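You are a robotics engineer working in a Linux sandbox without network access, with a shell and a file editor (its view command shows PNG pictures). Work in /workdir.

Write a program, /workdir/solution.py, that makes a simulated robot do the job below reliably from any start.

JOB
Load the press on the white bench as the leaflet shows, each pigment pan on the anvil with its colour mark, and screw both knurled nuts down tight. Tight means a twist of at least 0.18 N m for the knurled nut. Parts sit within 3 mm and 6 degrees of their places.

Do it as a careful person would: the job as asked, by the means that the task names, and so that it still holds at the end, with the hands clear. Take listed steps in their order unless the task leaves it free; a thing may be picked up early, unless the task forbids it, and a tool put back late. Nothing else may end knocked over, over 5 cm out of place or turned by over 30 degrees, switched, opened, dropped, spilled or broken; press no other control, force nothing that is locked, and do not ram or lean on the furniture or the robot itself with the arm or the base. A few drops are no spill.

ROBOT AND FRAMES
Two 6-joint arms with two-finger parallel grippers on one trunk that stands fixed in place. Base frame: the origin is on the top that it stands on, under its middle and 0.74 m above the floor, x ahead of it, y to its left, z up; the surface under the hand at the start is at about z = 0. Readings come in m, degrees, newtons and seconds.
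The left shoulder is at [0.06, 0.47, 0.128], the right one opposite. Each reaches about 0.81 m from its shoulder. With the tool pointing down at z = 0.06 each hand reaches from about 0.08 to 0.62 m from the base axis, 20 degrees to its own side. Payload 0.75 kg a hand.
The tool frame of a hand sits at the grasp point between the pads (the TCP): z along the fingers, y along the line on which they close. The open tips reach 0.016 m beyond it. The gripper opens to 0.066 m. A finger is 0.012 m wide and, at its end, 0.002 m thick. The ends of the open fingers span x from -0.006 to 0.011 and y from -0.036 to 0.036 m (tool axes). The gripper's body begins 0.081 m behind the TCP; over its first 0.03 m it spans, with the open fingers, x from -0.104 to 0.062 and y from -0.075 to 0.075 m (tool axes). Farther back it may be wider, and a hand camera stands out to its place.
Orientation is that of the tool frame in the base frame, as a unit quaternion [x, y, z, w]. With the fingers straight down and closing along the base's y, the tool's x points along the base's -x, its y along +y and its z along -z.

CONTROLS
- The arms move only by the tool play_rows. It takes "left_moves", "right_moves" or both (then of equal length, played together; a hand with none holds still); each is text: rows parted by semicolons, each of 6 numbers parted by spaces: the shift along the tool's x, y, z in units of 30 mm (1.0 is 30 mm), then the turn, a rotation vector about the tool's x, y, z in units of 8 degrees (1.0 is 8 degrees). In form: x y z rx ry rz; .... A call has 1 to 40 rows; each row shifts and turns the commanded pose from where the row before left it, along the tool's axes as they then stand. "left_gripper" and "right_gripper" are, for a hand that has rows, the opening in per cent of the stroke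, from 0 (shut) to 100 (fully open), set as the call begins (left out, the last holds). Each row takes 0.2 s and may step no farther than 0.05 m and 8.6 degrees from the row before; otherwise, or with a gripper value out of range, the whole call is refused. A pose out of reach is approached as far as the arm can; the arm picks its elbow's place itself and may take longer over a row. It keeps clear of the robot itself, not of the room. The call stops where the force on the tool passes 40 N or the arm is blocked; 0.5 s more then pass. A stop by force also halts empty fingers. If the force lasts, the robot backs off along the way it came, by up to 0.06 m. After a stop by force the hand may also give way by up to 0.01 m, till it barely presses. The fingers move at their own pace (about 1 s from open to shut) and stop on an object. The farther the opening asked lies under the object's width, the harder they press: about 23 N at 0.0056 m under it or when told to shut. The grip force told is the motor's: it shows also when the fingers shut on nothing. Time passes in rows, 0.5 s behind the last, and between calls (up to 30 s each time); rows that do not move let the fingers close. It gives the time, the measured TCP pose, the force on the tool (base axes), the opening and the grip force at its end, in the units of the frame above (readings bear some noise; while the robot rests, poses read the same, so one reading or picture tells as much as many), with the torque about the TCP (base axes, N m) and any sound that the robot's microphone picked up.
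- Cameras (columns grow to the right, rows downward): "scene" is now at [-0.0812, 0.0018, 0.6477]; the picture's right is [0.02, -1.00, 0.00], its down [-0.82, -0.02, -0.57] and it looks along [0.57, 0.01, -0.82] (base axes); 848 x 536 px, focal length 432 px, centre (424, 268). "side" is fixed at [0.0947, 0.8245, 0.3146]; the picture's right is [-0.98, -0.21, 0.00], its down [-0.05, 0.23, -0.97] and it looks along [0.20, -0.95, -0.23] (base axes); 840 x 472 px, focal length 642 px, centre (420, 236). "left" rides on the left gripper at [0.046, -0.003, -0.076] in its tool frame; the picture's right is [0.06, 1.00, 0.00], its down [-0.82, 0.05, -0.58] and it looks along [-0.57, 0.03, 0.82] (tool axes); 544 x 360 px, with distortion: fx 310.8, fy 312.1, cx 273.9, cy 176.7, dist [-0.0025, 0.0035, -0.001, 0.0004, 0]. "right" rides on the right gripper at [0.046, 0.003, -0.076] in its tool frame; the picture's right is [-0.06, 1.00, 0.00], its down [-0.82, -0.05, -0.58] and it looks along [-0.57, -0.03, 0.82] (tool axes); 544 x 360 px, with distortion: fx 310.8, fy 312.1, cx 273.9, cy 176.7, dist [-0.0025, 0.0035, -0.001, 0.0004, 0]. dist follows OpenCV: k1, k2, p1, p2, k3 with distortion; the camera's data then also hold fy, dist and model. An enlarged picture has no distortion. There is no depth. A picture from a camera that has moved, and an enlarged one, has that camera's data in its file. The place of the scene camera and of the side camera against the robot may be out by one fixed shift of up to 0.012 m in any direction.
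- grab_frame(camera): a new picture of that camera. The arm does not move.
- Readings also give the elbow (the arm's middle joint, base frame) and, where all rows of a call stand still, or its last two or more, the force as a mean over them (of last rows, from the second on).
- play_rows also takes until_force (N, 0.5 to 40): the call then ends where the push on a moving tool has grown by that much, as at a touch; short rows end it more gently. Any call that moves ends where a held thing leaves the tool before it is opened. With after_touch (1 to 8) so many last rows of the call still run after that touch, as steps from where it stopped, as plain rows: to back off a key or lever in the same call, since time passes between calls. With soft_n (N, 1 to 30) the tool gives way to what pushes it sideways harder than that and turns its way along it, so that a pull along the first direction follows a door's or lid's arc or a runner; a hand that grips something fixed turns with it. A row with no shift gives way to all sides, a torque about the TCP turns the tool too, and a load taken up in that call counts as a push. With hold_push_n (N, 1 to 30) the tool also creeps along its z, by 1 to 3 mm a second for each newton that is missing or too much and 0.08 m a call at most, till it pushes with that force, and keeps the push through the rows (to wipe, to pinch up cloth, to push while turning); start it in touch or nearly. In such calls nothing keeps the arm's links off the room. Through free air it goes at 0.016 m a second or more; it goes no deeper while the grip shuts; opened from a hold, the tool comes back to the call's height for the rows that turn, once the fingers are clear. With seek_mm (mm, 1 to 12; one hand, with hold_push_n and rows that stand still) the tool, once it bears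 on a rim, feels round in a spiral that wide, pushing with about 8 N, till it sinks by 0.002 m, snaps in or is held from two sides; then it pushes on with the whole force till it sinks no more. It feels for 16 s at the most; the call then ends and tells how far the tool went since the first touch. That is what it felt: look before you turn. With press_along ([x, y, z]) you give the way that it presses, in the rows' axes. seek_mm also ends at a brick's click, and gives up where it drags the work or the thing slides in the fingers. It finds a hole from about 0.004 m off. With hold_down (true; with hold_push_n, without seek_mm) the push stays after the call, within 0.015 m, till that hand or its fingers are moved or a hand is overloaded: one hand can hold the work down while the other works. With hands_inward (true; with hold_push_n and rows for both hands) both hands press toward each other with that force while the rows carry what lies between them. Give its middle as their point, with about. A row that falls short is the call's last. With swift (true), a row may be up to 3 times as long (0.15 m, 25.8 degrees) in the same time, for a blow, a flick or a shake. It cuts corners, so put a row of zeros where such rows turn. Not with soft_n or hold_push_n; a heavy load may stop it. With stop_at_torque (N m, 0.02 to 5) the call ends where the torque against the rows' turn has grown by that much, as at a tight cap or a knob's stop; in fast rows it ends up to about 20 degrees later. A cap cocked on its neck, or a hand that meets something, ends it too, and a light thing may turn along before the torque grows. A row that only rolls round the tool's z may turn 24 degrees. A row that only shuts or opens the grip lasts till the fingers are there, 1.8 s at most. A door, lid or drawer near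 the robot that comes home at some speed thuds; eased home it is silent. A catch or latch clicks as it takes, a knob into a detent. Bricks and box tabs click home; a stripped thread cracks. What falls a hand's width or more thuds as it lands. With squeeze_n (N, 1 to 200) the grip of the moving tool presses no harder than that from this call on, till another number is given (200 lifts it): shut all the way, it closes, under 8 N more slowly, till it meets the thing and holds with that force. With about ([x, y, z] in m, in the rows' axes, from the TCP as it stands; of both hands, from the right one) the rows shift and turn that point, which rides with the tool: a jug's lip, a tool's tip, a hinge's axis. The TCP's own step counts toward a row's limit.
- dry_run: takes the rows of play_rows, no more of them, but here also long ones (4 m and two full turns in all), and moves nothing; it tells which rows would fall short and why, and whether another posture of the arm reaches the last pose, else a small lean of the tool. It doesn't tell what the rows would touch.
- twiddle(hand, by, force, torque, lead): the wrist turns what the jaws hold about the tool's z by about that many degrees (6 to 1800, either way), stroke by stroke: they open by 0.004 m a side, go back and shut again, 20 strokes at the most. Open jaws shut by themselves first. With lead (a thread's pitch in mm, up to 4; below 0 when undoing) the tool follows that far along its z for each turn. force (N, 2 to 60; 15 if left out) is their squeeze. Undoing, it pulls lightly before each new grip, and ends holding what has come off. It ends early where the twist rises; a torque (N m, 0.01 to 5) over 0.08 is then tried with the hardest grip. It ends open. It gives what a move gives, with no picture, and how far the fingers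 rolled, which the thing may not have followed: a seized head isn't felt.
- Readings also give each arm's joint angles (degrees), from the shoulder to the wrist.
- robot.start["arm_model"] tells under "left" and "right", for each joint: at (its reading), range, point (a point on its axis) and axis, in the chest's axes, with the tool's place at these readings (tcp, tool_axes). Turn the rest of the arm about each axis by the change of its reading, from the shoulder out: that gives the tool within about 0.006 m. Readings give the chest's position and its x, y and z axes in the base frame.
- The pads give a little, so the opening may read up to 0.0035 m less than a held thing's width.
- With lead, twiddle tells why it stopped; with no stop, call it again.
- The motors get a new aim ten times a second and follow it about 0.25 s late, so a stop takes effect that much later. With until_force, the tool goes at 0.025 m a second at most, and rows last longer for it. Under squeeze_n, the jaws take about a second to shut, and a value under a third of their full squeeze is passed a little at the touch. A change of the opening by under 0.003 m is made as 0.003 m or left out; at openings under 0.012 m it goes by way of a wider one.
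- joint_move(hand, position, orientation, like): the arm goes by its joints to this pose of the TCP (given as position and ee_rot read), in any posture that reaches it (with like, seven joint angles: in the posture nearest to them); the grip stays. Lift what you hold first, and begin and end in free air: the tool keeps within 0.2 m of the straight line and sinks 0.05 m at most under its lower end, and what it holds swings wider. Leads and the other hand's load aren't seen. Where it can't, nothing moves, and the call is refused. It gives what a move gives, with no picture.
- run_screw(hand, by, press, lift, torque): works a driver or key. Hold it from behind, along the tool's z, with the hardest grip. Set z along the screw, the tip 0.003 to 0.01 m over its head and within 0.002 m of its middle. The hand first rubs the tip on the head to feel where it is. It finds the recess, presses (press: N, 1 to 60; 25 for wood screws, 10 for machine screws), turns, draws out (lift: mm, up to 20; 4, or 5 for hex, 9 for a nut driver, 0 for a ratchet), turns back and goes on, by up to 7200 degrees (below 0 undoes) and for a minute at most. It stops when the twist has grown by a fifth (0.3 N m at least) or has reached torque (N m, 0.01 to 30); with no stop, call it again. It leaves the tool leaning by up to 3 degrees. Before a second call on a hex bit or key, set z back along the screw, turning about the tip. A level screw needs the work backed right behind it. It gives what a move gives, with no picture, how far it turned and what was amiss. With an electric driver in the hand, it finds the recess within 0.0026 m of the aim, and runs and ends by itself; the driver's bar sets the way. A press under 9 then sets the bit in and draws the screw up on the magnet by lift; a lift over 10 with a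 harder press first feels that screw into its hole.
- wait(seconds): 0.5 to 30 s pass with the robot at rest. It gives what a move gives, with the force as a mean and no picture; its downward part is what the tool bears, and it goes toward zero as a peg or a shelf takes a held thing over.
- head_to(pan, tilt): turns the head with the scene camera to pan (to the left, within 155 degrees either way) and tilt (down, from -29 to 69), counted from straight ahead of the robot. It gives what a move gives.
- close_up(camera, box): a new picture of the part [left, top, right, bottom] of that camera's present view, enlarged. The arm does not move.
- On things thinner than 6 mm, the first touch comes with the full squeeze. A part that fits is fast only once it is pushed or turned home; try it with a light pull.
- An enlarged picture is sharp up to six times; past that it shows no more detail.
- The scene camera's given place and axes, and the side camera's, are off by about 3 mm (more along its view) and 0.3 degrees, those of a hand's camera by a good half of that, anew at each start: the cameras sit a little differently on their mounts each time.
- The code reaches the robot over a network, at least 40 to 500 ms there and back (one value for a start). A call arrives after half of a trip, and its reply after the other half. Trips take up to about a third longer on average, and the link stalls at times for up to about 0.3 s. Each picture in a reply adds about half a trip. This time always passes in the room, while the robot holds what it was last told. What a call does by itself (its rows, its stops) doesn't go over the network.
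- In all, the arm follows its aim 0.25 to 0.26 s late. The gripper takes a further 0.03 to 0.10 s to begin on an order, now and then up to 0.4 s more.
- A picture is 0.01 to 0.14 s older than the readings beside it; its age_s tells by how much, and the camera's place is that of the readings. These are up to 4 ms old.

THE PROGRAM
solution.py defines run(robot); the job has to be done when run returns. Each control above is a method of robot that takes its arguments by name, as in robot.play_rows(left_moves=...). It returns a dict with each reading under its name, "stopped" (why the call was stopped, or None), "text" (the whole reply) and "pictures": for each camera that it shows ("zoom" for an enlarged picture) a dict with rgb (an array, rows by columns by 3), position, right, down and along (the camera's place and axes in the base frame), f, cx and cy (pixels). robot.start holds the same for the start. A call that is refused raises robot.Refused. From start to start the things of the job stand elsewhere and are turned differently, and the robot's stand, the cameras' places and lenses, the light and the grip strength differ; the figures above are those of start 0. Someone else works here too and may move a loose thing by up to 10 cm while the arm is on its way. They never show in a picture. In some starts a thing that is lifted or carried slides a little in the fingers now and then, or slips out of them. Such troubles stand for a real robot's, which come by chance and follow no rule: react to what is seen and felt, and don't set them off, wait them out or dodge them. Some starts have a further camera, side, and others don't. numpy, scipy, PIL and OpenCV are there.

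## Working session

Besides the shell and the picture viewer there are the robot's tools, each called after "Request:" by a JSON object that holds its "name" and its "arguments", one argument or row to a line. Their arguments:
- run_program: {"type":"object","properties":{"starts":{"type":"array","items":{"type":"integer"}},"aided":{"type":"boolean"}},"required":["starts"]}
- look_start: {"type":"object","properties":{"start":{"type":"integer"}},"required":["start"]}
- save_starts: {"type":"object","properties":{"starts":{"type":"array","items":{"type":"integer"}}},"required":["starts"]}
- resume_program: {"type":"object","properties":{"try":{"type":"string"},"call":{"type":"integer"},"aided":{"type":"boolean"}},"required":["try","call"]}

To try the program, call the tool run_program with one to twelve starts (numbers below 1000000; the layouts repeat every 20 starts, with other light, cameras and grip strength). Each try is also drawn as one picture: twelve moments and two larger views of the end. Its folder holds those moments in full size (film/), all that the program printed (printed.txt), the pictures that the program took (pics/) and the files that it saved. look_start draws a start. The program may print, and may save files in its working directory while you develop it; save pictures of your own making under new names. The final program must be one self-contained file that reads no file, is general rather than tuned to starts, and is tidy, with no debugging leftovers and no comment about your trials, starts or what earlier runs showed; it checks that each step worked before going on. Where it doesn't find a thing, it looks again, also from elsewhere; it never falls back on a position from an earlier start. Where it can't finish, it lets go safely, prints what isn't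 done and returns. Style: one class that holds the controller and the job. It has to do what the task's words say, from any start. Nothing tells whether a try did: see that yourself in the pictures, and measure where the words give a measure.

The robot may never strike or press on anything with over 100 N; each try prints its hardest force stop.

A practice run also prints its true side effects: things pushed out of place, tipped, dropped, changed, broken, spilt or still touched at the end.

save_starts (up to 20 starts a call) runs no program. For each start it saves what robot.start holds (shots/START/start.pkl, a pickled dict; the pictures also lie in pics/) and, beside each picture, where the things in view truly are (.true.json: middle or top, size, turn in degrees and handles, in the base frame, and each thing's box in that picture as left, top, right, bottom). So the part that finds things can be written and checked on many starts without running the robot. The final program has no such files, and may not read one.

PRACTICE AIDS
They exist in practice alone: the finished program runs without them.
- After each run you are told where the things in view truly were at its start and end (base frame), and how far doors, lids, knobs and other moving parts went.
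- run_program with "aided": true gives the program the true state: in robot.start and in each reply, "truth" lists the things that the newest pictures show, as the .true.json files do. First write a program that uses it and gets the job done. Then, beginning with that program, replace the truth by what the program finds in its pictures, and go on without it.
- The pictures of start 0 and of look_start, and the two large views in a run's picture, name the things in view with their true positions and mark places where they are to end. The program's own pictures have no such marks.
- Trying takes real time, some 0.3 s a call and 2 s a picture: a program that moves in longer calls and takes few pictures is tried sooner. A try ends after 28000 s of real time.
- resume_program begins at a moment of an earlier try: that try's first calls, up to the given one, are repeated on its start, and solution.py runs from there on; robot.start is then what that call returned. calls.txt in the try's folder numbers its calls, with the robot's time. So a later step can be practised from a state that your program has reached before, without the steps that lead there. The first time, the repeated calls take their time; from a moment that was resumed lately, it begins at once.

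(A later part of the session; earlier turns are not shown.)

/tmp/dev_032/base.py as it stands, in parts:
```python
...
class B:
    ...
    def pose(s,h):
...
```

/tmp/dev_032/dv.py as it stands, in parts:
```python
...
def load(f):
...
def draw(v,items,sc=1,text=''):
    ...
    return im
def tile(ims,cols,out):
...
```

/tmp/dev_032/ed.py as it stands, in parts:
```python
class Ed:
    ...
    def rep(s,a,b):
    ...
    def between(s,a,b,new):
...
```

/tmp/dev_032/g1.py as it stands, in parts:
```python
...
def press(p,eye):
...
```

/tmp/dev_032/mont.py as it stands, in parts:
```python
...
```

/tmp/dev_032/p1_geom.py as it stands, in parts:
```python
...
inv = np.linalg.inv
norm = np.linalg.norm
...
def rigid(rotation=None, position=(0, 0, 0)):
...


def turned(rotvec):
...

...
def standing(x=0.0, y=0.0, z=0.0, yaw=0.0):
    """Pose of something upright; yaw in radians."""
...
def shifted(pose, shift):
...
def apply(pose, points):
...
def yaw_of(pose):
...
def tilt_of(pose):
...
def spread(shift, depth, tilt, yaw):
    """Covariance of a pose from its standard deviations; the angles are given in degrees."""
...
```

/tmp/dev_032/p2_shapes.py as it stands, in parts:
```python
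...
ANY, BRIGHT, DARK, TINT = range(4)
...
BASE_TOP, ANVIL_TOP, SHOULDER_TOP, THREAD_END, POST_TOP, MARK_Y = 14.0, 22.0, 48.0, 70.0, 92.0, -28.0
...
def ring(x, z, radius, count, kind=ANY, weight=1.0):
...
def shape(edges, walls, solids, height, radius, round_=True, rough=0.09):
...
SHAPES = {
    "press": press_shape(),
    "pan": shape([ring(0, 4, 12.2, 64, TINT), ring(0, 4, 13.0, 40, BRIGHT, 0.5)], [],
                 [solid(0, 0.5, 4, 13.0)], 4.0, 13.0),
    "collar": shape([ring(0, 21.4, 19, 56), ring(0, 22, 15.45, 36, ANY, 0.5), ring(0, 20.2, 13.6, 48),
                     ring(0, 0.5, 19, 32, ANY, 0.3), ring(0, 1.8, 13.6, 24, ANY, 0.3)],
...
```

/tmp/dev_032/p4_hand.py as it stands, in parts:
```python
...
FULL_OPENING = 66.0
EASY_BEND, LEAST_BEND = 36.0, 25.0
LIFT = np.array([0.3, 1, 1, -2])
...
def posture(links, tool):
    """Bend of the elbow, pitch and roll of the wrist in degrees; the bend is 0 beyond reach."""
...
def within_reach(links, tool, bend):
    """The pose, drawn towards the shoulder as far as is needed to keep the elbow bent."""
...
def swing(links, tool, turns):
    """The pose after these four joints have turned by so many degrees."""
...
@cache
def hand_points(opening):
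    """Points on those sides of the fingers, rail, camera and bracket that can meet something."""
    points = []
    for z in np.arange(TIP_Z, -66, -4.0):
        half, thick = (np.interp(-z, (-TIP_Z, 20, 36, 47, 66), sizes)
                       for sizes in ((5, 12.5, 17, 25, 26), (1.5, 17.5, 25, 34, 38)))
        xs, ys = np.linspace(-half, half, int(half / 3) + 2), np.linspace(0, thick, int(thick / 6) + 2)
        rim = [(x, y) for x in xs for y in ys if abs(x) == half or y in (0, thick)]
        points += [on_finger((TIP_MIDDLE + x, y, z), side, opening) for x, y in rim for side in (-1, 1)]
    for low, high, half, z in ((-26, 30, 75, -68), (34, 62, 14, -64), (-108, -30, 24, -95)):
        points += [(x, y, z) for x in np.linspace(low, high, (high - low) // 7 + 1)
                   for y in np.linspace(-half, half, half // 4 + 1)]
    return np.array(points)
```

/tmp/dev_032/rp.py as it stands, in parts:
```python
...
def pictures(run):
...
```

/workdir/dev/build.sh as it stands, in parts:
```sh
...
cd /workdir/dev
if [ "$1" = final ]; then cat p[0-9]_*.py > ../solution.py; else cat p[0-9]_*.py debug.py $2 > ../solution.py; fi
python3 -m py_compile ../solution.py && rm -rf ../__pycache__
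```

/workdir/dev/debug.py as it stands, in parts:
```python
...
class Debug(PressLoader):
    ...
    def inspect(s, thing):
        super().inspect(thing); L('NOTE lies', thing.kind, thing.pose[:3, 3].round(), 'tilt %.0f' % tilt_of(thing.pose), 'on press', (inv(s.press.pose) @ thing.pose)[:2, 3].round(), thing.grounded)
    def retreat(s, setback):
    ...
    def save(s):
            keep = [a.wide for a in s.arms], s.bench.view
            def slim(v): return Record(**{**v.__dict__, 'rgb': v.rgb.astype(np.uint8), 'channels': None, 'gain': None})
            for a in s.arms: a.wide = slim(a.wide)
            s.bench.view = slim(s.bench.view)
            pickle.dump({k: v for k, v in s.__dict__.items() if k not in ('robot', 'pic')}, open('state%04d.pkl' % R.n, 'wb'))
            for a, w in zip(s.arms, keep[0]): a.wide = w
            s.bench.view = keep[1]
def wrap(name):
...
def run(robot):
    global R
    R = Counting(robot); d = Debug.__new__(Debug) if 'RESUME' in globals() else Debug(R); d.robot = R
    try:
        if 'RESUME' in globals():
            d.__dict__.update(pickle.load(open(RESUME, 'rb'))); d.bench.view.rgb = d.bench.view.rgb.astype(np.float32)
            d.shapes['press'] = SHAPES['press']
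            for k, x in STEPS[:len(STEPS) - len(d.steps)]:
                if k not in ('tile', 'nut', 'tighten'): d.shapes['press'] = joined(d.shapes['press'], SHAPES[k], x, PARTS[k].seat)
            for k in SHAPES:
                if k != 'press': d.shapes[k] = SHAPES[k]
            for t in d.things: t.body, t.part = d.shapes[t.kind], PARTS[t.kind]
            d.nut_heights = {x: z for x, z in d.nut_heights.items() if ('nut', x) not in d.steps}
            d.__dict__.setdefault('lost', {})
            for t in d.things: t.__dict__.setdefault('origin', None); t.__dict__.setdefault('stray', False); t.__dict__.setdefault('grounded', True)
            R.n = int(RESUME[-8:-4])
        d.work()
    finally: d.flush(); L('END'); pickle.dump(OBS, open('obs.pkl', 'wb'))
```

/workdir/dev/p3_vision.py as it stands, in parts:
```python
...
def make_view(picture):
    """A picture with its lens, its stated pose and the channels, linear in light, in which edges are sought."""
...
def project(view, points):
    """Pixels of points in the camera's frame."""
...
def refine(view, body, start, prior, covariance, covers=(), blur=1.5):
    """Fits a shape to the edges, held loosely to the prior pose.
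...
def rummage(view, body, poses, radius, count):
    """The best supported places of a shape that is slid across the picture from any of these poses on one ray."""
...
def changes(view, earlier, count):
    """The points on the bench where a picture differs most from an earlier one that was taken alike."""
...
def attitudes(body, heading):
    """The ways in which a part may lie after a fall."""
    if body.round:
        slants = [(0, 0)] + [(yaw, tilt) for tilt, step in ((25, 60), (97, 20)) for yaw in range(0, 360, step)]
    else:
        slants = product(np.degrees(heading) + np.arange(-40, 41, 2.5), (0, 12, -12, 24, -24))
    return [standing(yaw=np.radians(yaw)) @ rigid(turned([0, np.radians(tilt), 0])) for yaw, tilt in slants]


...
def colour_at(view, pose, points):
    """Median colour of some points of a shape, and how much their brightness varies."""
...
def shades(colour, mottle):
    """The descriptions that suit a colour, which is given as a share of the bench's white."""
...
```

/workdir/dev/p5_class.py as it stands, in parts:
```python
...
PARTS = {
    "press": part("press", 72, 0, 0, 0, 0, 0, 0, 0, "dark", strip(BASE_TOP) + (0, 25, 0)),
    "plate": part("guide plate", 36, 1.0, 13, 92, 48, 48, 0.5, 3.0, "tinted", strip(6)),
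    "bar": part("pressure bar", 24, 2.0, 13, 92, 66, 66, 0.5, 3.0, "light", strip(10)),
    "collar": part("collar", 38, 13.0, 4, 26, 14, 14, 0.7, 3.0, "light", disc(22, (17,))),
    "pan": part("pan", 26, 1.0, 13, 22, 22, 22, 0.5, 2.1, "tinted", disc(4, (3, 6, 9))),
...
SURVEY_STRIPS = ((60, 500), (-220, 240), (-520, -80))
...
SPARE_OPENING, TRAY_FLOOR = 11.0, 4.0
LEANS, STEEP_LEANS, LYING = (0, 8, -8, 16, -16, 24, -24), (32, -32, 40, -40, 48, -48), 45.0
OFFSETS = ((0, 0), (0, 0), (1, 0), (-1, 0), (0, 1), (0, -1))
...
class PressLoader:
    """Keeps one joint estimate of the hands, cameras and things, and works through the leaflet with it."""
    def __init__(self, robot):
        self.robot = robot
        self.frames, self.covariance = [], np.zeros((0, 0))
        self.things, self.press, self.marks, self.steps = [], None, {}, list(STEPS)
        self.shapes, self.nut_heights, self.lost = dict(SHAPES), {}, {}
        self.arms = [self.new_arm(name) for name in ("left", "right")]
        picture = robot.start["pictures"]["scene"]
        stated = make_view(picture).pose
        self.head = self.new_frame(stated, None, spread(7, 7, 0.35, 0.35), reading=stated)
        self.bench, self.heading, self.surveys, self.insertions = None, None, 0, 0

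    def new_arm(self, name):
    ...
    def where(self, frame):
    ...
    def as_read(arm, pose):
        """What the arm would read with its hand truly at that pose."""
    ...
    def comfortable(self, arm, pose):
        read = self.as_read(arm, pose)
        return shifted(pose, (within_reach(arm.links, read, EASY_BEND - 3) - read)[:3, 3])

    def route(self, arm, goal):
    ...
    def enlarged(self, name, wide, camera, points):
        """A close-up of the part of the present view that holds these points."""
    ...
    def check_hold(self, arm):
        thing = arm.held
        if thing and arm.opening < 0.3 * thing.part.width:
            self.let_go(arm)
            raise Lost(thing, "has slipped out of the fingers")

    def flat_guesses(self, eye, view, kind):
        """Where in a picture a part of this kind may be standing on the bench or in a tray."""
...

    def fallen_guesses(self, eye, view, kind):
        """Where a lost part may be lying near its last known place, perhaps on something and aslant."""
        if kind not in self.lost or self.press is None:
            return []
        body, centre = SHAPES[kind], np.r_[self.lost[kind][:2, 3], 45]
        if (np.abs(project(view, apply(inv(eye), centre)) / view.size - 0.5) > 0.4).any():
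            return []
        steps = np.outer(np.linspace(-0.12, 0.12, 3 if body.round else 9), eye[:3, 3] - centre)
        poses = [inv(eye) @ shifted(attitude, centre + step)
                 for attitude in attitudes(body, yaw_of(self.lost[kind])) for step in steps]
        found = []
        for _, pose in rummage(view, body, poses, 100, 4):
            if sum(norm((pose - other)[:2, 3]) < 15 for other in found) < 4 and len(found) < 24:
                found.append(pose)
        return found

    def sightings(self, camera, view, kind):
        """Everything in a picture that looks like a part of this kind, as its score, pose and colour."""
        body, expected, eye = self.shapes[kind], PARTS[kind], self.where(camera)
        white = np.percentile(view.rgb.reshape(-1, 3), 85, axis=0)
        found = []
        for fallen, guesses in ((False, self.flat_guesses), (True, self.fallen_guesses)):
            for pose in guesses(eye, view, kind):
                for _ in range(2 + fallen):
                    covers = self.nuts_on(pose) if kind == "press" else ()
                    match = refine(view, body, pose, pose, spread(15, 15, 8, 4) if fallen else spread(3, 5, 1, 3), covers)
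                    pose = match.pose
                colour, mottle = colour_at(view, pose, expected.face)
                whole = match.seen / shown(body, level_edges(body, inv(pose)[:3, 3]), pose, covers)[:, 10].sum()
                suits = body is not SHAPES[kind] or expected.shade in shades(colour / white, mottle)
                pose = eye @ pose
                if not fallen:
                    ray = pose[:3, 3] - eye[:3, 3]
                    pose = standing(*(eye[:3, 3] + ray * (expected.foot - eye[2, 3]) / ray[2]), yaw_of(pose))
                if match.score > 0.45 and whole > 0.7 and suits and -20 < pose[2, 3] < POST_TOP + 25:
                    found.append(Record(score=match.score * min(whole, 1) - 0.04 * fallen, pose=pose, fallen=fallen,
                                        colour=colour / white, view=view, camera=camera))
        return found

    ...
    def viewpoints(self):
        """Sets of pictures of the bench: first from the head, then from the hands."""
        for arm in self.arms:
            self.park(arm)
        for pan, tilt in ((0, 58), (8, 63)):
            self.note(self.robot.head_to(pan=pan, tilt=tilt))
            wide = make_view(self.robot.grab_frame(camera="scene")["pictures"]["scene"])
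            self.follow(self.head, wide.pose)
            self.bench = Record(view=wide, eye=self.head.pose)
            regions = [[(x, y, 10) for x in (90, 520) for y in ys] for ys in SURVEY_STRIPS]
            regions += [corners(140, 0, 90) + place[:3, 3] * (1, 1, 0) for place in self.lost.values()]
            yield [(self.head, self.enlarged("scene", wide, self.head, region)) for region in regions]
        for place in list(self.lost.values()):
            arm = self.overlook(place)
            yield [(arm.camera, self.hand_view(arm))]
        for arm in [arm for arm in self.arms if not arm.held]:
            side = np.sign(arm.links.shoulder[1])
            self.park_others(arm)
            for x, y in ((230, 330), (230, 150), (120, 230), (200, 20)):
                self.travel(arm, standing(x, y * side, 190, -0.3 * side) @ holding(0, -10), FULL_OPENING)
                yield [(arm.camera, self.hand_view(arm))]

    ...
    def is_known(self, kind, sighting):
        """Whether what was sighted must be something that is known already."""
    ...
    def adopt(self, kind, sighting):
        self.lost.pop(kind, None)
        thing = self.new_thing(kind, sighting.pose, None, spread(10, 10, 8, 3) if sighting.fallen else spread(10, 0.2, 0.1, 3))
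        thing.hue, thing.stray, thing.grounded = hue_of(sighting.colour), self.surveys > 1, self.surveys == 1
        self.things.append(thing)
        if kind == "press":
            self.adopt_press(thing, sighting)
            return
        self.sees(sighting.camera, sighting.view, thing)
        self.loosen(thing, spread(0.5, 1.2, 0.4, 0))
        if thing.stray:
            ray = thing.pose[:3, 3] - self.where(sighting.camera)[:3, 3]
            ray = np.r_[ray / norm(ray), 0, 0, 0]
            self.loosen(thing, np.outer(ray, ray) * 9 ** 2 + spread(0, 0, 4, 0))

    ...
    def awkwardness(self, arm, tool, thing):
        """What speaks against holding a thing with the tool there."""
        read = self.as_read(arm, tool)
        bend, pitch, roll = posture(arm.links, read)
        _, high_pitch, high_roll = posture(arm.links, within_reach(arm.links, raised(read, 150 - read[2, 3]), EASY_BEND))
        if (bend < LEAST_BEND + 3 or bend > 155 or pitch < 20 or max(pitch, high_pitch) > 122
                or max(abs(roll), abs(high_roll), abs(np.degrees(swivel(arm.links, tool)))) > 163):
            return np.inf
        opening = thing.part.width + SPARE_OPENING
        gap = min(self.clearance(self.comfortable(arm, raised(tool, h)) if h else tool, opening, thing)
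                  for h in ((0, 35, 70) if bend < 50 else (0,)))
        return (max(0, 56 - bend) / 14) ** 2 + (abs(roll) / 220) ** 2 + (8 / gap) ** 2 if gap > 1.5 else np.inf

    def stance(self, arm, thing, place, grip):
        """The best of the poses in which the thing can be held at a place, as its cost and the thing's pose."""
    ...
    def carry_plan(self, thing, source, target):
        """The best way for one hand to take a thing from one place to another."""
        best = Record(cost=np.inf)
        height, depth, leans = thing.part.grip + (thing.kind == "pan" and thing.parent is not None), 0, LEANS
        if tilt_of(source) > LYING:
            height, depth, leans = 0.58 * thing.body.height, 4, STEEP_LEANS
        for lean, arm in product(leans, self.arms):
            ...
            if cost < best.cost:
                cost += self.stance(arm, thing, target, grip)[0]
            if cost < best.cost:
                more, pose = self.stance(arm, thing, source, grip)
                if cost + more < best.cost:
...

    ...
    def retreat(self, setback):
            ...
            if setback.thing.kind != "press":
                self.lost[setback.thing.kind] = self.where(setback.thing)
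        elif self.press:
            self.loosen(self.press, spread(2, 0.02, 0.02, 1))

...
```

View /tmp/m.png

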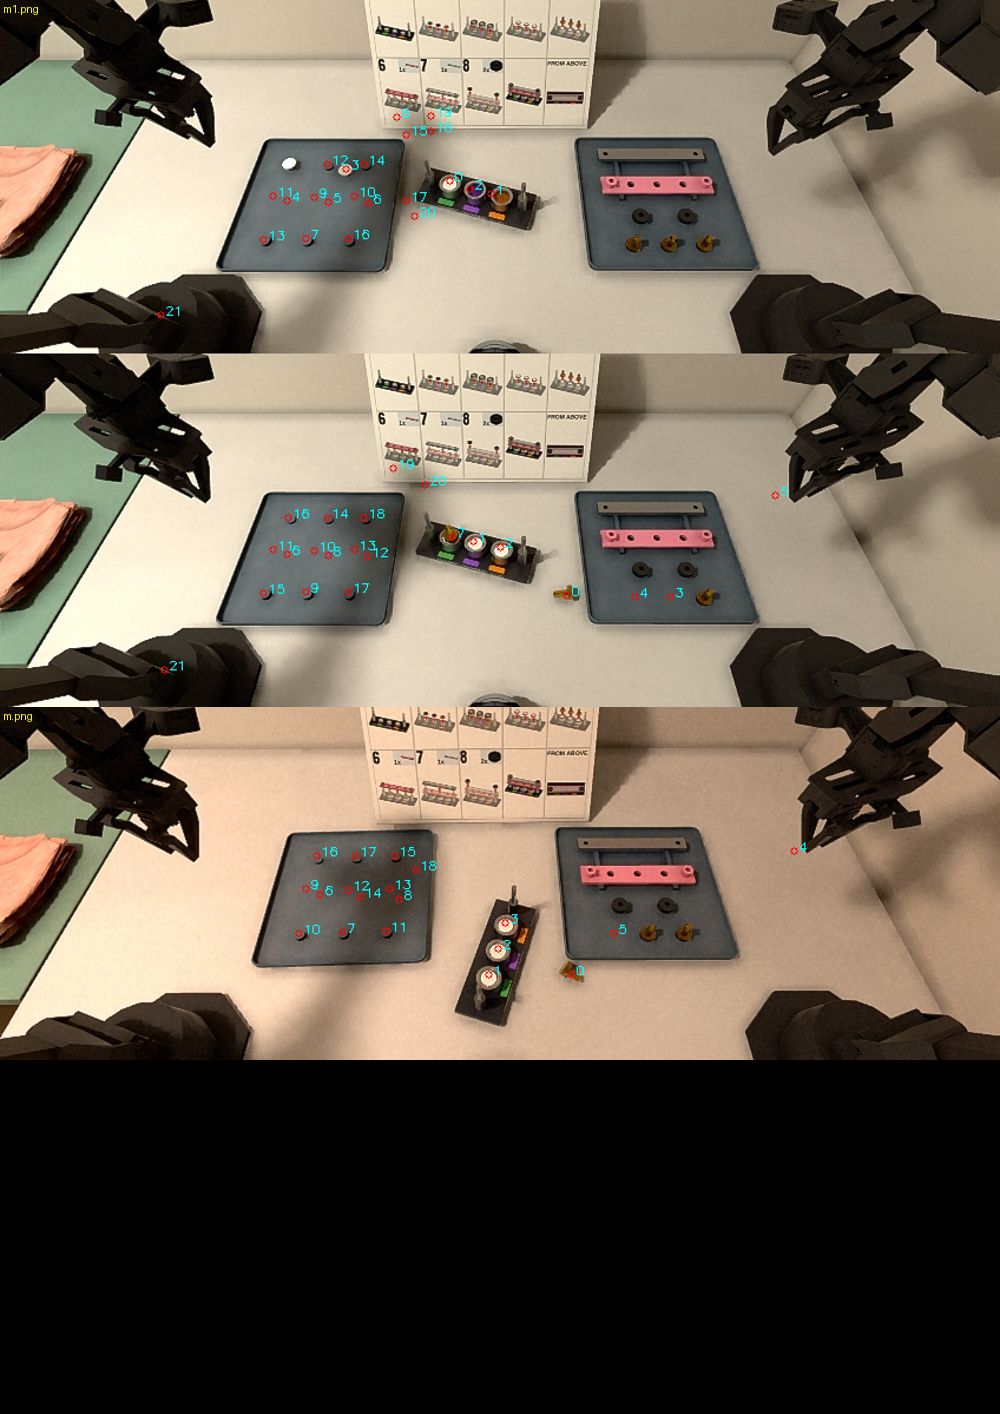

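```bash
cd /workdir/dev; python3 - <<'E'
from ed import Ed
with Ed('p5_class.py') as e:
    e.between('    def fallen_guesses(', '    def sightings(', '''    def fallen_guesses(self, eye, view, kind):
        """Where a lost part may be lying aslant: a round one where the bench has changed, a long one on the press."""
        if kind not in self.lost or self.press is None:
            return []
        body, found = SHAPES[kind], []
        centres, radius, depths, count = self.suspects, 25, (0,), 3
        if not body.round:
            centres, radius, depths, count = [apply(self.press.pose, (0, 0, 45))], 110, np.linspace(-0.12, 0.12, 9), 16
            found = self.flat_guesses(eye, view, kind)
        for centre in centres:
            if (np.abs(project(view, apply(inv(eye), centre)) / view.size - 0.5) < 0.45).all():
                poses = [inv(eye) @ shifted(attitude, centre + depth * (eye[:3, 3] - centre))
                         for attitude in attitudes(body, yaw_of(self.lost[kind])) for depth in depths]
                found += [pose for _, pose in rummage(view, body, poses, radius, 2)[:count]]
        return found

''')
    e.rep('''                if match.score > 0.45 and whole > 0.7 and suits and -20 < pose[2, 3] < POST_TOP + 25:
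                    found.append(Record(score=match.score * min(whole, 1) - 0.04 * fallen, pose=pose, fallen=fallen,
                                        colour=colour / white, view=view, camera=camera))
''','''                score = match.score - 0.08 * sum(norm((pose - other)[:3, 3]) < 12 for other in self.refuted)
                if score > 0.45 and whole > 0.7 and suits and -20 < pose[2, 3] < POST_TOP + 25:
                    found.append(Record(score=score * min(whole, 1) - 0.04 * fallen, pose=pose, fallen=fallen,
                                        colour=colour / white, view=view, camera=camera))
''')
    e.between('''            self.bench = Record(view=wide, eye=self.head.pose)''','''        for place in list(self.lost.values()):''','''            self.bench = Record(view=wide, eye=self.head.pose)
            if pan == 0:
                self.untouched = self.untouched or wide
                self.suspects = changes(wide, self.untouched, 25)
            regions = [[(x, y, 10) for x in (90, 520) for y in ys] for ys in SURVEY_STRIPS]
            yield [(self.head, self.enlarged("scene", wide, self.head, region)) for region in regions]
''')
    e.rep('''        self.bench, self.heading, self.surveys, self.insertions = None, None, 0, 0
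''','''        self.bench, self.untouched, self.suspects, self.refuted = None, None, [], []
        self.heading, self.surveys, self.insertions = None, 0, 0
''')
    e.rep('''        thing.hue, thing.stray,''','''        thing.sighted = sighting.pose
        thing.hue, thing.stray,''')
    e.rep('''                self.lost[setback.thing.kind] = self.where(setback.thing)
''','''                self.lost[setback.thing.kind] = self.where(setback.thing)
                self.refuted += [setback.thing.sighted] * setback.thing.stray
''')
    e.rep('''        read = self.as_read(arm, pose)
        return shifted(pose, (within_reach(arm.links, read, EASY_BEND - 3) - read)[:3, 3])
''','''        """The pose, drawn in and tilted up as far as the elbow and the wrist need it."""
        read = self.as_read(arm, pose)
        near = within_reach(arm.links, read, EASY_BEND - 3)
        excess = max(posture(arm.links, near)[1] - MOST_PITCH, 0)
        return swing(arm.links, shifted(pose, (near - read)[:3, 3]), (0, 0, 0, excess))
''')
    e.rep('max(pitch, high_pitch) > 122','max(pitch, high_pitch) > MOST_PITCH')
    e.rep('''                cost += self.stance(arm, thing, target, grip)[0]
''','''                cost += self.stance(arm, thing, target, tipped(grip) @ grip)[0]
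''')
    e.rep('''        thing = arm.held
        _, place = self.stance(arm, thing, place, inv(thing.pose))
''','''        thing, grip = arm.held, inv(arm.held.pose)
        place = self.stance(arm, thing, place, tipped(grip) @ grip)[1] @ tipped(grip)
''')
    e.rep('(32, -32, 40, -40, 48, -48)','(40, -40, 48, -48, 56, -56, 62, -62)')
with Ed('p4_hand.py') as e:
    e.rep('EASY_BEND, LEAST_BEND = 36.0, 25.0','EASY_BEND, LEAST_BEND, MOST_PITCH = 36.0, 25.0, 121.0')
    e.rep('''@cache
def hand_points''','''def tipped(grip):
    """How a part that is held at a steep lean is tipped as it is set down; let go, it rights itself."""
    axis = np.cross(grip[:3, 2], (0, 0, -1))
    excess = np.arctan2(norm(axis), -grip[2, 2]) - np.radians(36)
    return rigid(turned(excess * axis / norm(axis))) if excess > 0 else np.eye(4)


@cache
def hand_points''')
with Ed('p3_vision.py') as e:
    e.rep('''    return [standing(yaw=np.radians(yaw)) @ rigid(turned([0, np.radians(tilt), 0])) for yaw, tilt in slants]''',
          '''    return [standing(yaw=np.radians(yaw)) @ rigid(turned([0, np.radians(tilt), 0])) @ standing(z=-body.height / 2)
            for yaw, tilt in slants]''')
    e.rep('"""The ways in which a part may lie after a fall."""','"""The ways in which a part may lie about its middle after a fall."""')
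with Ed('debug.py') as e:
    e.rep("keep = [a.wide for a in s.arms], s.bench.view","keep = [a.wide for a in s.arms], s.bench.view, s.untouched")
    e.rep("            s.bench.view = slim(s.bench.view)\n","            s.bench.view = slim(s.bench.view); s.untouched = slim(s.untouched)\n")
    e.rep("s.bench.view = keep[1]","s.bench.view, s.untouched = keep[1:]")
    e.rep("            d.__dict__.setdefault('lost', {})\n","""            d.__dict__.setdefault('lost', {}); d.__dict__.setdefault('refuted', []); d.__dict__.setdefault('suspects', [])
            if 'untouched' not in d.__dict__:
                import glob; d0 = pickle.load(open(sorted(glob.glob(RESUME[:-8] + '*.pkl'))[0], 'rb')); d.untouched = d0['bench'].view
            d.untouched.rgb = d.untouched.rgb.astype(np.float32)
""")
    e.rep("t.__dict__.setdefault('grounded', True)","t.__dict__.setdefault('grounded', True); t.__dict__.setdefault('sighted', t.pose)")
E
cat > t11.py <<'E'
# offline sightings: t11.py run widecall kind [yaw]
from rp import *
run,n,kind=sys.argv[1],int(sys.argv[2]),sys.argv[3]
P=pictures(run); body=SHAPES[kind]
st=pickle.load(open(max(f for f in glob.glob(run+'/state*.pkl') if int(f[-8:-4])<n),'rb'))
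s=PressLoader.__new__(PressLoader); s.__dict__.update(st); s.shapes=dict(SHAPES); s.refuted=[]
for t in s.things: t.body=SHAPES[t.kind]
s.lost={kind:standing(0,0,100,np.radians(float(sys.argv[4])) if len(sys.argv)>4 else 0)}
first=min(k for k in P if 'scene' in P[k]); s.suspects=changes(make_view(load(P[n])),make_view(load(P[first])),25)
t=time.time(); F=[f for k in (1,2,3) for f in s.sightings(s.head,make_view(load(P[n+k])),kind)]; print('%.1f s'%(time.time()-t))
seen=[]
for f in sorted(F,key=lambda f:-f.score):
    if any(norm((f.pose-g)[:2,3])<6 for g in seen): continue
    seen.append(f.pose)
    if len(seen)<9: print('%.2f'%f.score,f.fallen,f.pose[:3,3].round(),'tilt %.0f'%tilt_of(f.pose),'known' if s.is_known(kind,f) else '')
E
python3 t11.py ../runs/033_start2 507 plunger; python3 t11.py ../runs/033_start5 280 plunger;  python3 t11.py ../runs/033_start2 154 collar; python3 t11.py ../runs/033_start2 453 plunger; python3 t11.py ../runs/033_start2 367 tile
```

```text
6.6 s
0.79 False [ 217. -349.    4.] tilt 0 known
0.71 False [346.  91.   4.] tilt 0 known
0.68 True [326.  86.  33.] tilt 1 known
0.67 True [ 219. -122.   29.] tilt 108 
0.62 True [ 236. -128.   -5.] tilt 101 
0.59 True [292.  79.  87.] tilt 26 known
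0.52 False [344.  84.   4.] tilt 0 known
0.48 True [326.  94.  34.] tilt 23 known
6.4 s
0.77 False [ 256. -249.    4.] tilt 0 known
0.75 False [ 256. -309.    4.] tilt 0 known
0.48 True [260. -39.  -0.] tilt 26 
0.48 True [161. -90.  90.] tilt 100 
0.45 True [168. -93.  76.] tilt 96 
6.9 s
0.78 False [334.  89.   4.] tilt 0 known
0.77 False [305. 402.   4.] tilt 0 known
6.4 s
0.79 False [ 218. -348.    4.] tilt 0 known
0.79 False [ 218. -288.    4.] tilt 0 known
0.72 True [319.  92.  36.] tilt 11 
0.51 False [348.  95.   4.] tilt 0 known
0.46 False [326.  93.   4.] tilt 0 known
0.46 False [345.  87.   4.] tilt 0 known
5.5 s
0.83 True [375. 295.   8.] tilt 100 
0.83 True [369. 291.  16.] tilt 100 
0.82 False [385. 402.  10.] tilt 0 known
0.75 True [393. 307. -12.] tilt 91 
0.72 True [382. 299.  -7.] tilt 5 
0.70 False [337.  92.  10.] tilt 0 known
0.66 True [244. 177.  49.] tilt 103 
0.66 True [329.  90.  22.] tilt 2 known
```

```bash
cd /workdir/dev; cat > t13.py <<'E'
# look at guesses near a point: t13.py run call kind x y z
from rp import *
run,n,kind=sys.argv[1],int(sys.argv[2]),sys.argv[3]; c=np.array(list(map(float,sys.argv[4:7])))
P=pictures(run); body=SHAPES[kind]; v=make_view(load(P[n])); eye=v.pose
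poses=[inv(eye)@shifted(a,c) for a in attitudes(body,0)]
white=np.percentile(v.rgb.reshape(-1,3),85,axis=0); ims=[]
u=project(v,apply(inv(eye),c)).astype(int); h=int(32*v.focal[0]/norm(eye[:3,3]-c))
for vote,p in rummage(v,body,poses,25,2)[:8]:
    p0=p
    for _ in range(3): m=refine(v,body,p,p,spread(*eval(os.environ.get('S','15,15,8,4')))); p=m.pose
    w=eye@p; col,mo=colour_at(v,p,PARTS[kind].face)
    print('%.2f'%vote,(eye@p0)[:3,3].round(),'%.0f'%tilt_of(eye@p0),'-> %.2f/%d'%(m.score,m.seen),w[:3,3].round(),'tilt %.0f'%tilt_of(w),col/white,'%.2f'%mo,shades(col/white,mo))
    sc=150/h; im=draw(v,[(body,p,())],sc); a=((u-h)*sc).astype(int); ims.append(im[max(a[1],0):a[1]+300,max(a[0],0):a[0]+300])
tile(ims,4,sys.argv[7] if len(sys.argv)>7 else '/tmp/m.png')
E
python3 t13.py ../runs/033_start5 282 plunger 192 -118 12 /tmp/m1.png; python3 t13.py ../runs/033_start2 156 collar 246 187 20 /tmp/m2.png;python3 t13.py ../runs/033_start2 155 collar 246 187 20 /tmp/m2.png; python3 mont.py /tmp/m.png 1 1200 /tmp/m1.png /tmp/m2.png
```

```text
2.34 [ 193. -101.    9.] 97 -> 0.51/98 [165. -89.  77.] tilt 100 [0.41 0.28 0.07] 0.76 ['brass']
2.31 [ 200. -117.   -2.] 25 -> 0.42/112 [ 211. -119.  -30.] tilt 20 [0.32 0.26 0.04] 0.74 ['brass']
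2.22 [ 197. -105.    9.] 97 -> 0.50/100 [167. -90.  72.] tilt 96 [0.42 0.29 0.07] 0.69 ['brass']
2.13 [ 170. -109.   10.] 97 -> 0.42/76 [ 145. -100.   73.] tilt 112 [0.65 0.51 0.14] 0.61 ['brass']
2.09 [ 175. -111.   13.] 97 -> 0.44/84 [ 179. -113.   -1.] tilt 95 [0.52 0.37 0.02] 0.27 ['tinted']
2.04 [ 194. -113.   -6.] 25 -> 0.46/112 [ 208. -121.  -33.] tilt 31 [0.48 0.36 0.04] 0.52 ['brass']
2.03 [ 178. -116.   -7.] 25 -> 0.42/104 [ 188. -119.  -23.] tilt 19 [0.55 0.4  0.03] 0.55 ['brass']
2.01 [ 194. -116.   -4.] 25 -> 0.40/112 [ 182. -111.   23.] tilt 24 [0.44 0.3  0.01] 0.62 ['brass']
3.04 [227. 213.  11.] 97 -> 0.50/137 [245. 222. -20.] tilt 101 [0.43 0.44 0.45] 1.06 []
3.00 [222. 213.   8.] 97 -> 0.49/138 [230. 218. -10.] tilt 102 [0.28 0.3  0.33] 1.92 ['dark']
2.97 [245. 187.  20.] 97 -> 0.69/131 [244. 185.  23.] tilt 93 [0.43 0.42 0.4 ] 0.82 []
2.77 [242. 163.  20.] 97 -> 0.75/57 [248. 168.   9.] tilt 90 [0.58 0.59 0.59] 0.38 []
2.36 [246. 180.  20.] 97 -> 0.40/131 [224. 169.  59.] tilt 93 [0.39 0.37 0.33] 0.93 []
2.23 [241. 183.   8.] 25 -> 0.34/133 [256. 191. -19.] tilt 21 [0.52 0.53 0.53] 1.01 []
2.17 [249. 176.   9.] 25 -> 0.33/134 [251. 176.   7.] tilt 26 [0.47 0.48 0.48] 0.65 []
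2.10 [241. 178.   8.] 25 -> 0.34/133 [266. 189. -38.] tilt 16 [0.6  0.6  0.59] 0.70 []
3.07 [245. 187.  20.] 97 -> 0.66/131 [244. 186.  22.] tilt 93 [0.4  0.38 0.36] 0.89 []
2.99 [222. 213.   8.] 97 -> 0.46/137 [239. 222. -22.] tilt 101 [0.23 0.24 0.25] 2.39 ['dark']
2.99 [226. 213.  10.] 97 -> 0.47/137 [249. 227. -37.] tilt 100 [0.36 0.38 0.39] 1.49 []
2.69 [242. 163.  20.] 97 -> 0.75/57 [247. 167.  12.] tilt 90 [0.53 0.54 0.54] 0.36 []
2.22 [241. 184.   8.] 25 -> 0.38/133 [260. 193. -27.] tilt 20 [0.44 0.44 0.42] 1.06 []
2.17 [252. 209.  24.] 97 -> 0.41/131 [252. 208.  26.] tilt 98 [0.53 0.54 0.55] 0.85 []
2.16 [249. 176.   9.] 25 -> 0.34/134 [251. 174.   6.] tilt 28 [0.35 0.36 0.37] 0.93 ['dark']
2.10 [242. 169.   9.] 25 -> 0.34/133 [269. 188. -39.] tilt 11 [0.45 0.43 0.42] 1.03 []
```

View /tmp/m.png

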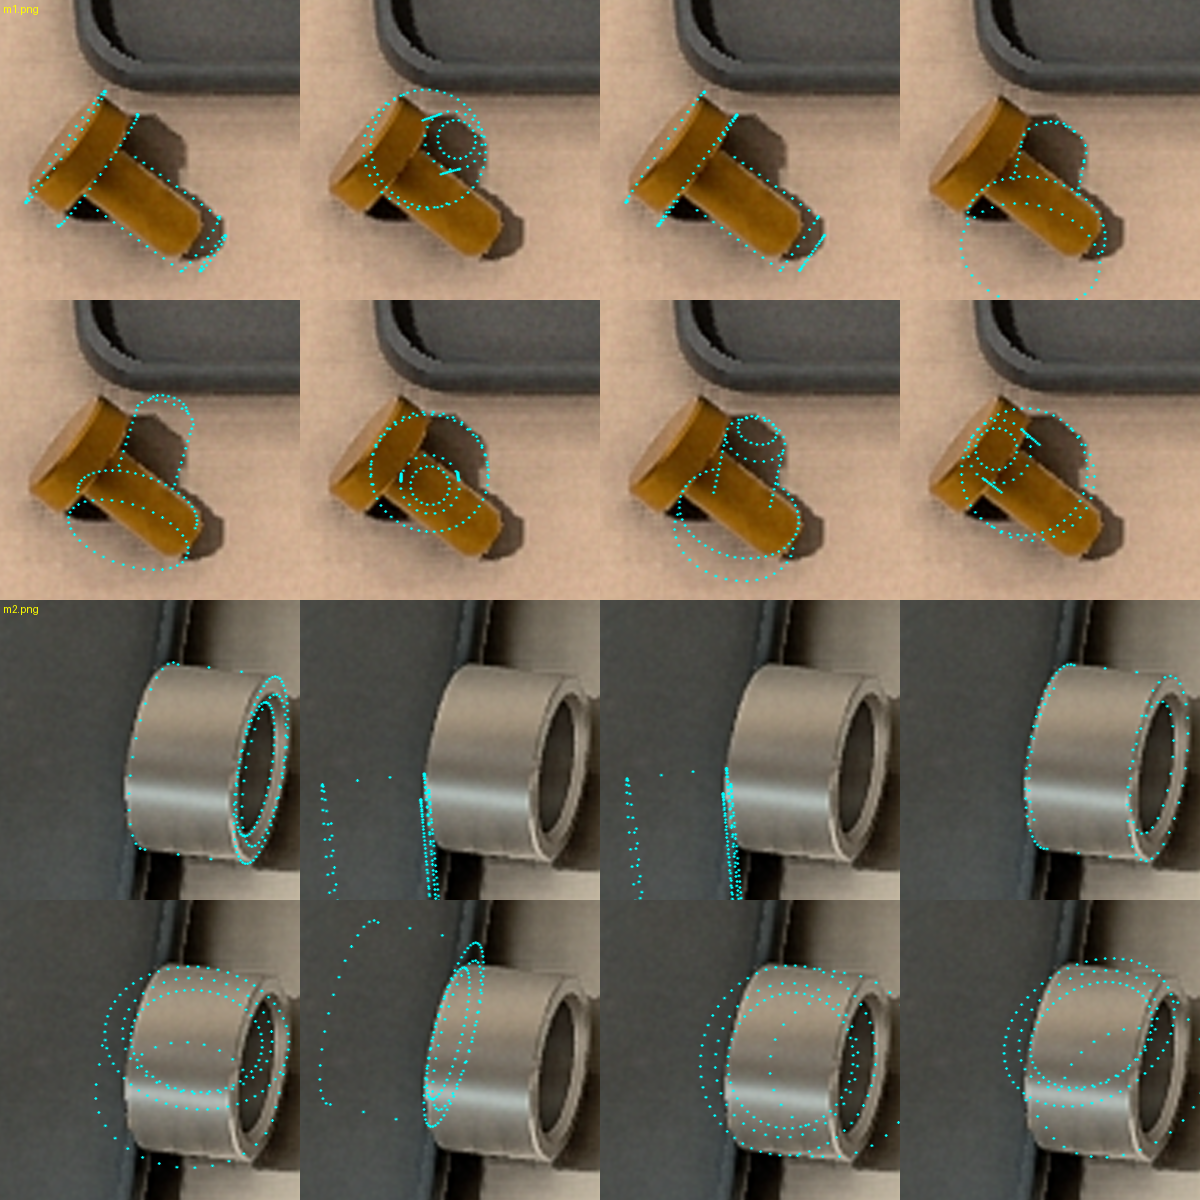

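```bash
cd /workdir/dev; cat > t13.py <<'E'
# look at guesses near a point: t13.py run call kind x y z
from rp import *
run,n,kind=sys.argv[1],int(sys.argv[2]),sys.argv[3]; c=np.array(list(map(float,sys.argv[4:7])))
P=pictures(run); body=SHAPES[kind]; v=make_view(load(P[n])); eye=v.pose
if os.environ.get('T'):
    body=shape([ring(0, 7.7, 12.6, 36,ANY,0.7), ring(0, 0.5, 12.6, 36, ANY, 0.7), ring(0, 33, 4.0, 12, TINT), ring(0, 30.2, 6.1, 12, ANY, 0.5)], [(0, 10, 30, 6.0, 14, TINT),(0,0,8,12.5,6,TINT)], body.solids, 33.0, 12.5)
slants = [(0, 0)] + [(yaw, tilt) for tilt, step in ((25, 60), (float(os.environ.get('A',105)), 15)) for yaw in range(0, 360, step)]
A=[standing(yaw=np.radians(yaw)) @ rigid(turned([0, np.radians(tilt), 0])) @ standing(z=-body.height / 2) for yaw, tilt in slants]
poses=[inv(eye)@shifted(a,c) for a in A]
white=np.percentile(v.rgb.reshape(-1,3),85,axis=0); ims=[]
u=project(v,apply(inv(eye),c)).astype(int); h=int(32*v.focal[0]/norm(eye[:3,3]-c))
for vote,p in rummage(v,body,poses,25,2)[:4]:
    p0=p
    for _ in range(3): m=refine(v,body,p,p0,spread(*eval(os.environ.get('S','8,8,12,4')))); p=m.pose
    w=eye@p; col,mo=colour_at(v,p,PARTS[kind].face)
    print('%.2f'%vote,(eye@p0)[:3,3].round(),'%.0f'%tilt_of(eye@p0),'-> %.2f/%d'%(m.score,m.seen),w[:3,3].round(),'tilt %.0f'%tilt_of(w),col/white,'%.2f'%mo,shades(col/white,mo))
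    sc=150/h; im=draw(v,[(body,p,())],sc); a=((u-h)*sc).astype(int); ims.append(im[max(a[1],0):a[1]+300,max(a[0],0):a[0]+300])
tile(ims,4,sys.argv[7] if len(sys.argv)>7 else '/tmp/m.png')
E
python3 t13.py ../runs/033_start5 282 plunger 192 -118 16 /tmp/m1.png; T=1 python3 t13.py ../runs/033_start5 282 plunger 192 -118 16 /tmp/m2.png;python3 t13.py ../runs/033_start2 509 plunger 224 -114 16 /tmp/m3.png; T=1 python3 t13.py ../runs/033_start2 509 plunger 224 -114 16 /tmp/m4.png; python3 mont.py /tmp/m.png 1 1000 /tmp/m[1-4].png
```

```text
2.53 [191. -98.  15.] 105 -> 0.64/98 [190. -98.  24.] tilt 108 [0.46 0.32 0.03] 0.40 ['brass']
2.42 [ 199. -116.    1.] 25 -> 0.40/112 [ 194. -112.    4.] tilt 18 [0.33 0.26 0.14] 0.49 []
2.20 [ 202. -120.   20.] 105 -> 0.48/105 [ 200. -118.   28.] tilt 101 [0.38 0.35 0.32] 0.87 ['dark']
2.14 [ 196. -105.   15.] 105 -> 0.63/98 [190. -98.  24.] tilt 108 [0.46 0.33 0.03] 0.36 ['brass']
3.20 [192. -98.  16.] 105 -> 0.68/95 [ 195. -100.   10.] tilt 108 [0.46 0.32 0.02] 0.31 ['tinted']
2.60 [ 195. -102.   15.] 105 -> 0.67/94 [ 196. -100.    8.] tilt 108 [0.46 0.32 0.01] 0.40 ['brass']
2.55 [ 185. -120.   -8.] 25 -> 0.43/97 [ 188. -123.  -12.] tilt 27 [0.53 0.39 0.04] 0.62 ['brass']
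2.32 [ 184. -122.   -6.] 25 -> 0.45/97 [ 192. -120.  -15.] tilt 24 [0.5  0.36 0.02] 0.54 ['brass']
3.03 [ 224. -122.   20.] 105 -> 0.70/98 [ 223. -121.   24.] tilt 108 [0.49 0.37 0.03] 0.47 ['brass']
2.29 [ 227. -153.   20.] 105 -> 0.60/119 [ 235. -161.  -15.] tilt 103 [0.33 0.38 0.43] 0.08 ['light']
2.24 [ 229. -126.    2.] 25 -> 0.43/112 [ 230. -126.    3.] tilt 30 [0.41 0.35 0.19] 0.35 []
2.18 [ 234. -152.   24.] 105 -> 0.55/103 [ 246. -160.  -12.] tilt 102 [0.3  0.35 0.39] 0.11 ['light', 'dark']
3.81 [ 224. -122.   20.] 105 -> 0.73/95 [ 228. -123.   12.] tilt 109 [0.5  0.37 0.02] 0.44 ['brass']
2.58 [ 238. -114.    5.] 25 -> 0.43/97 [ 241. -113.   -4.] tilt 25 [0.72 0.68 0.58] 0.72 []
2.43 [ 231. -103.    1.] 25 -> 0.43/98 [ 236. -105.   -9.] tilt 26 [0.57 0.45 0.04] 0.67 ['brass']
2.01 [ 219. -121.   20.] 105 -> 0.73/95 [ 228. -123.   12.] tilt 109 [0.5  0.37 0.03] 0.44 ['brass']
```

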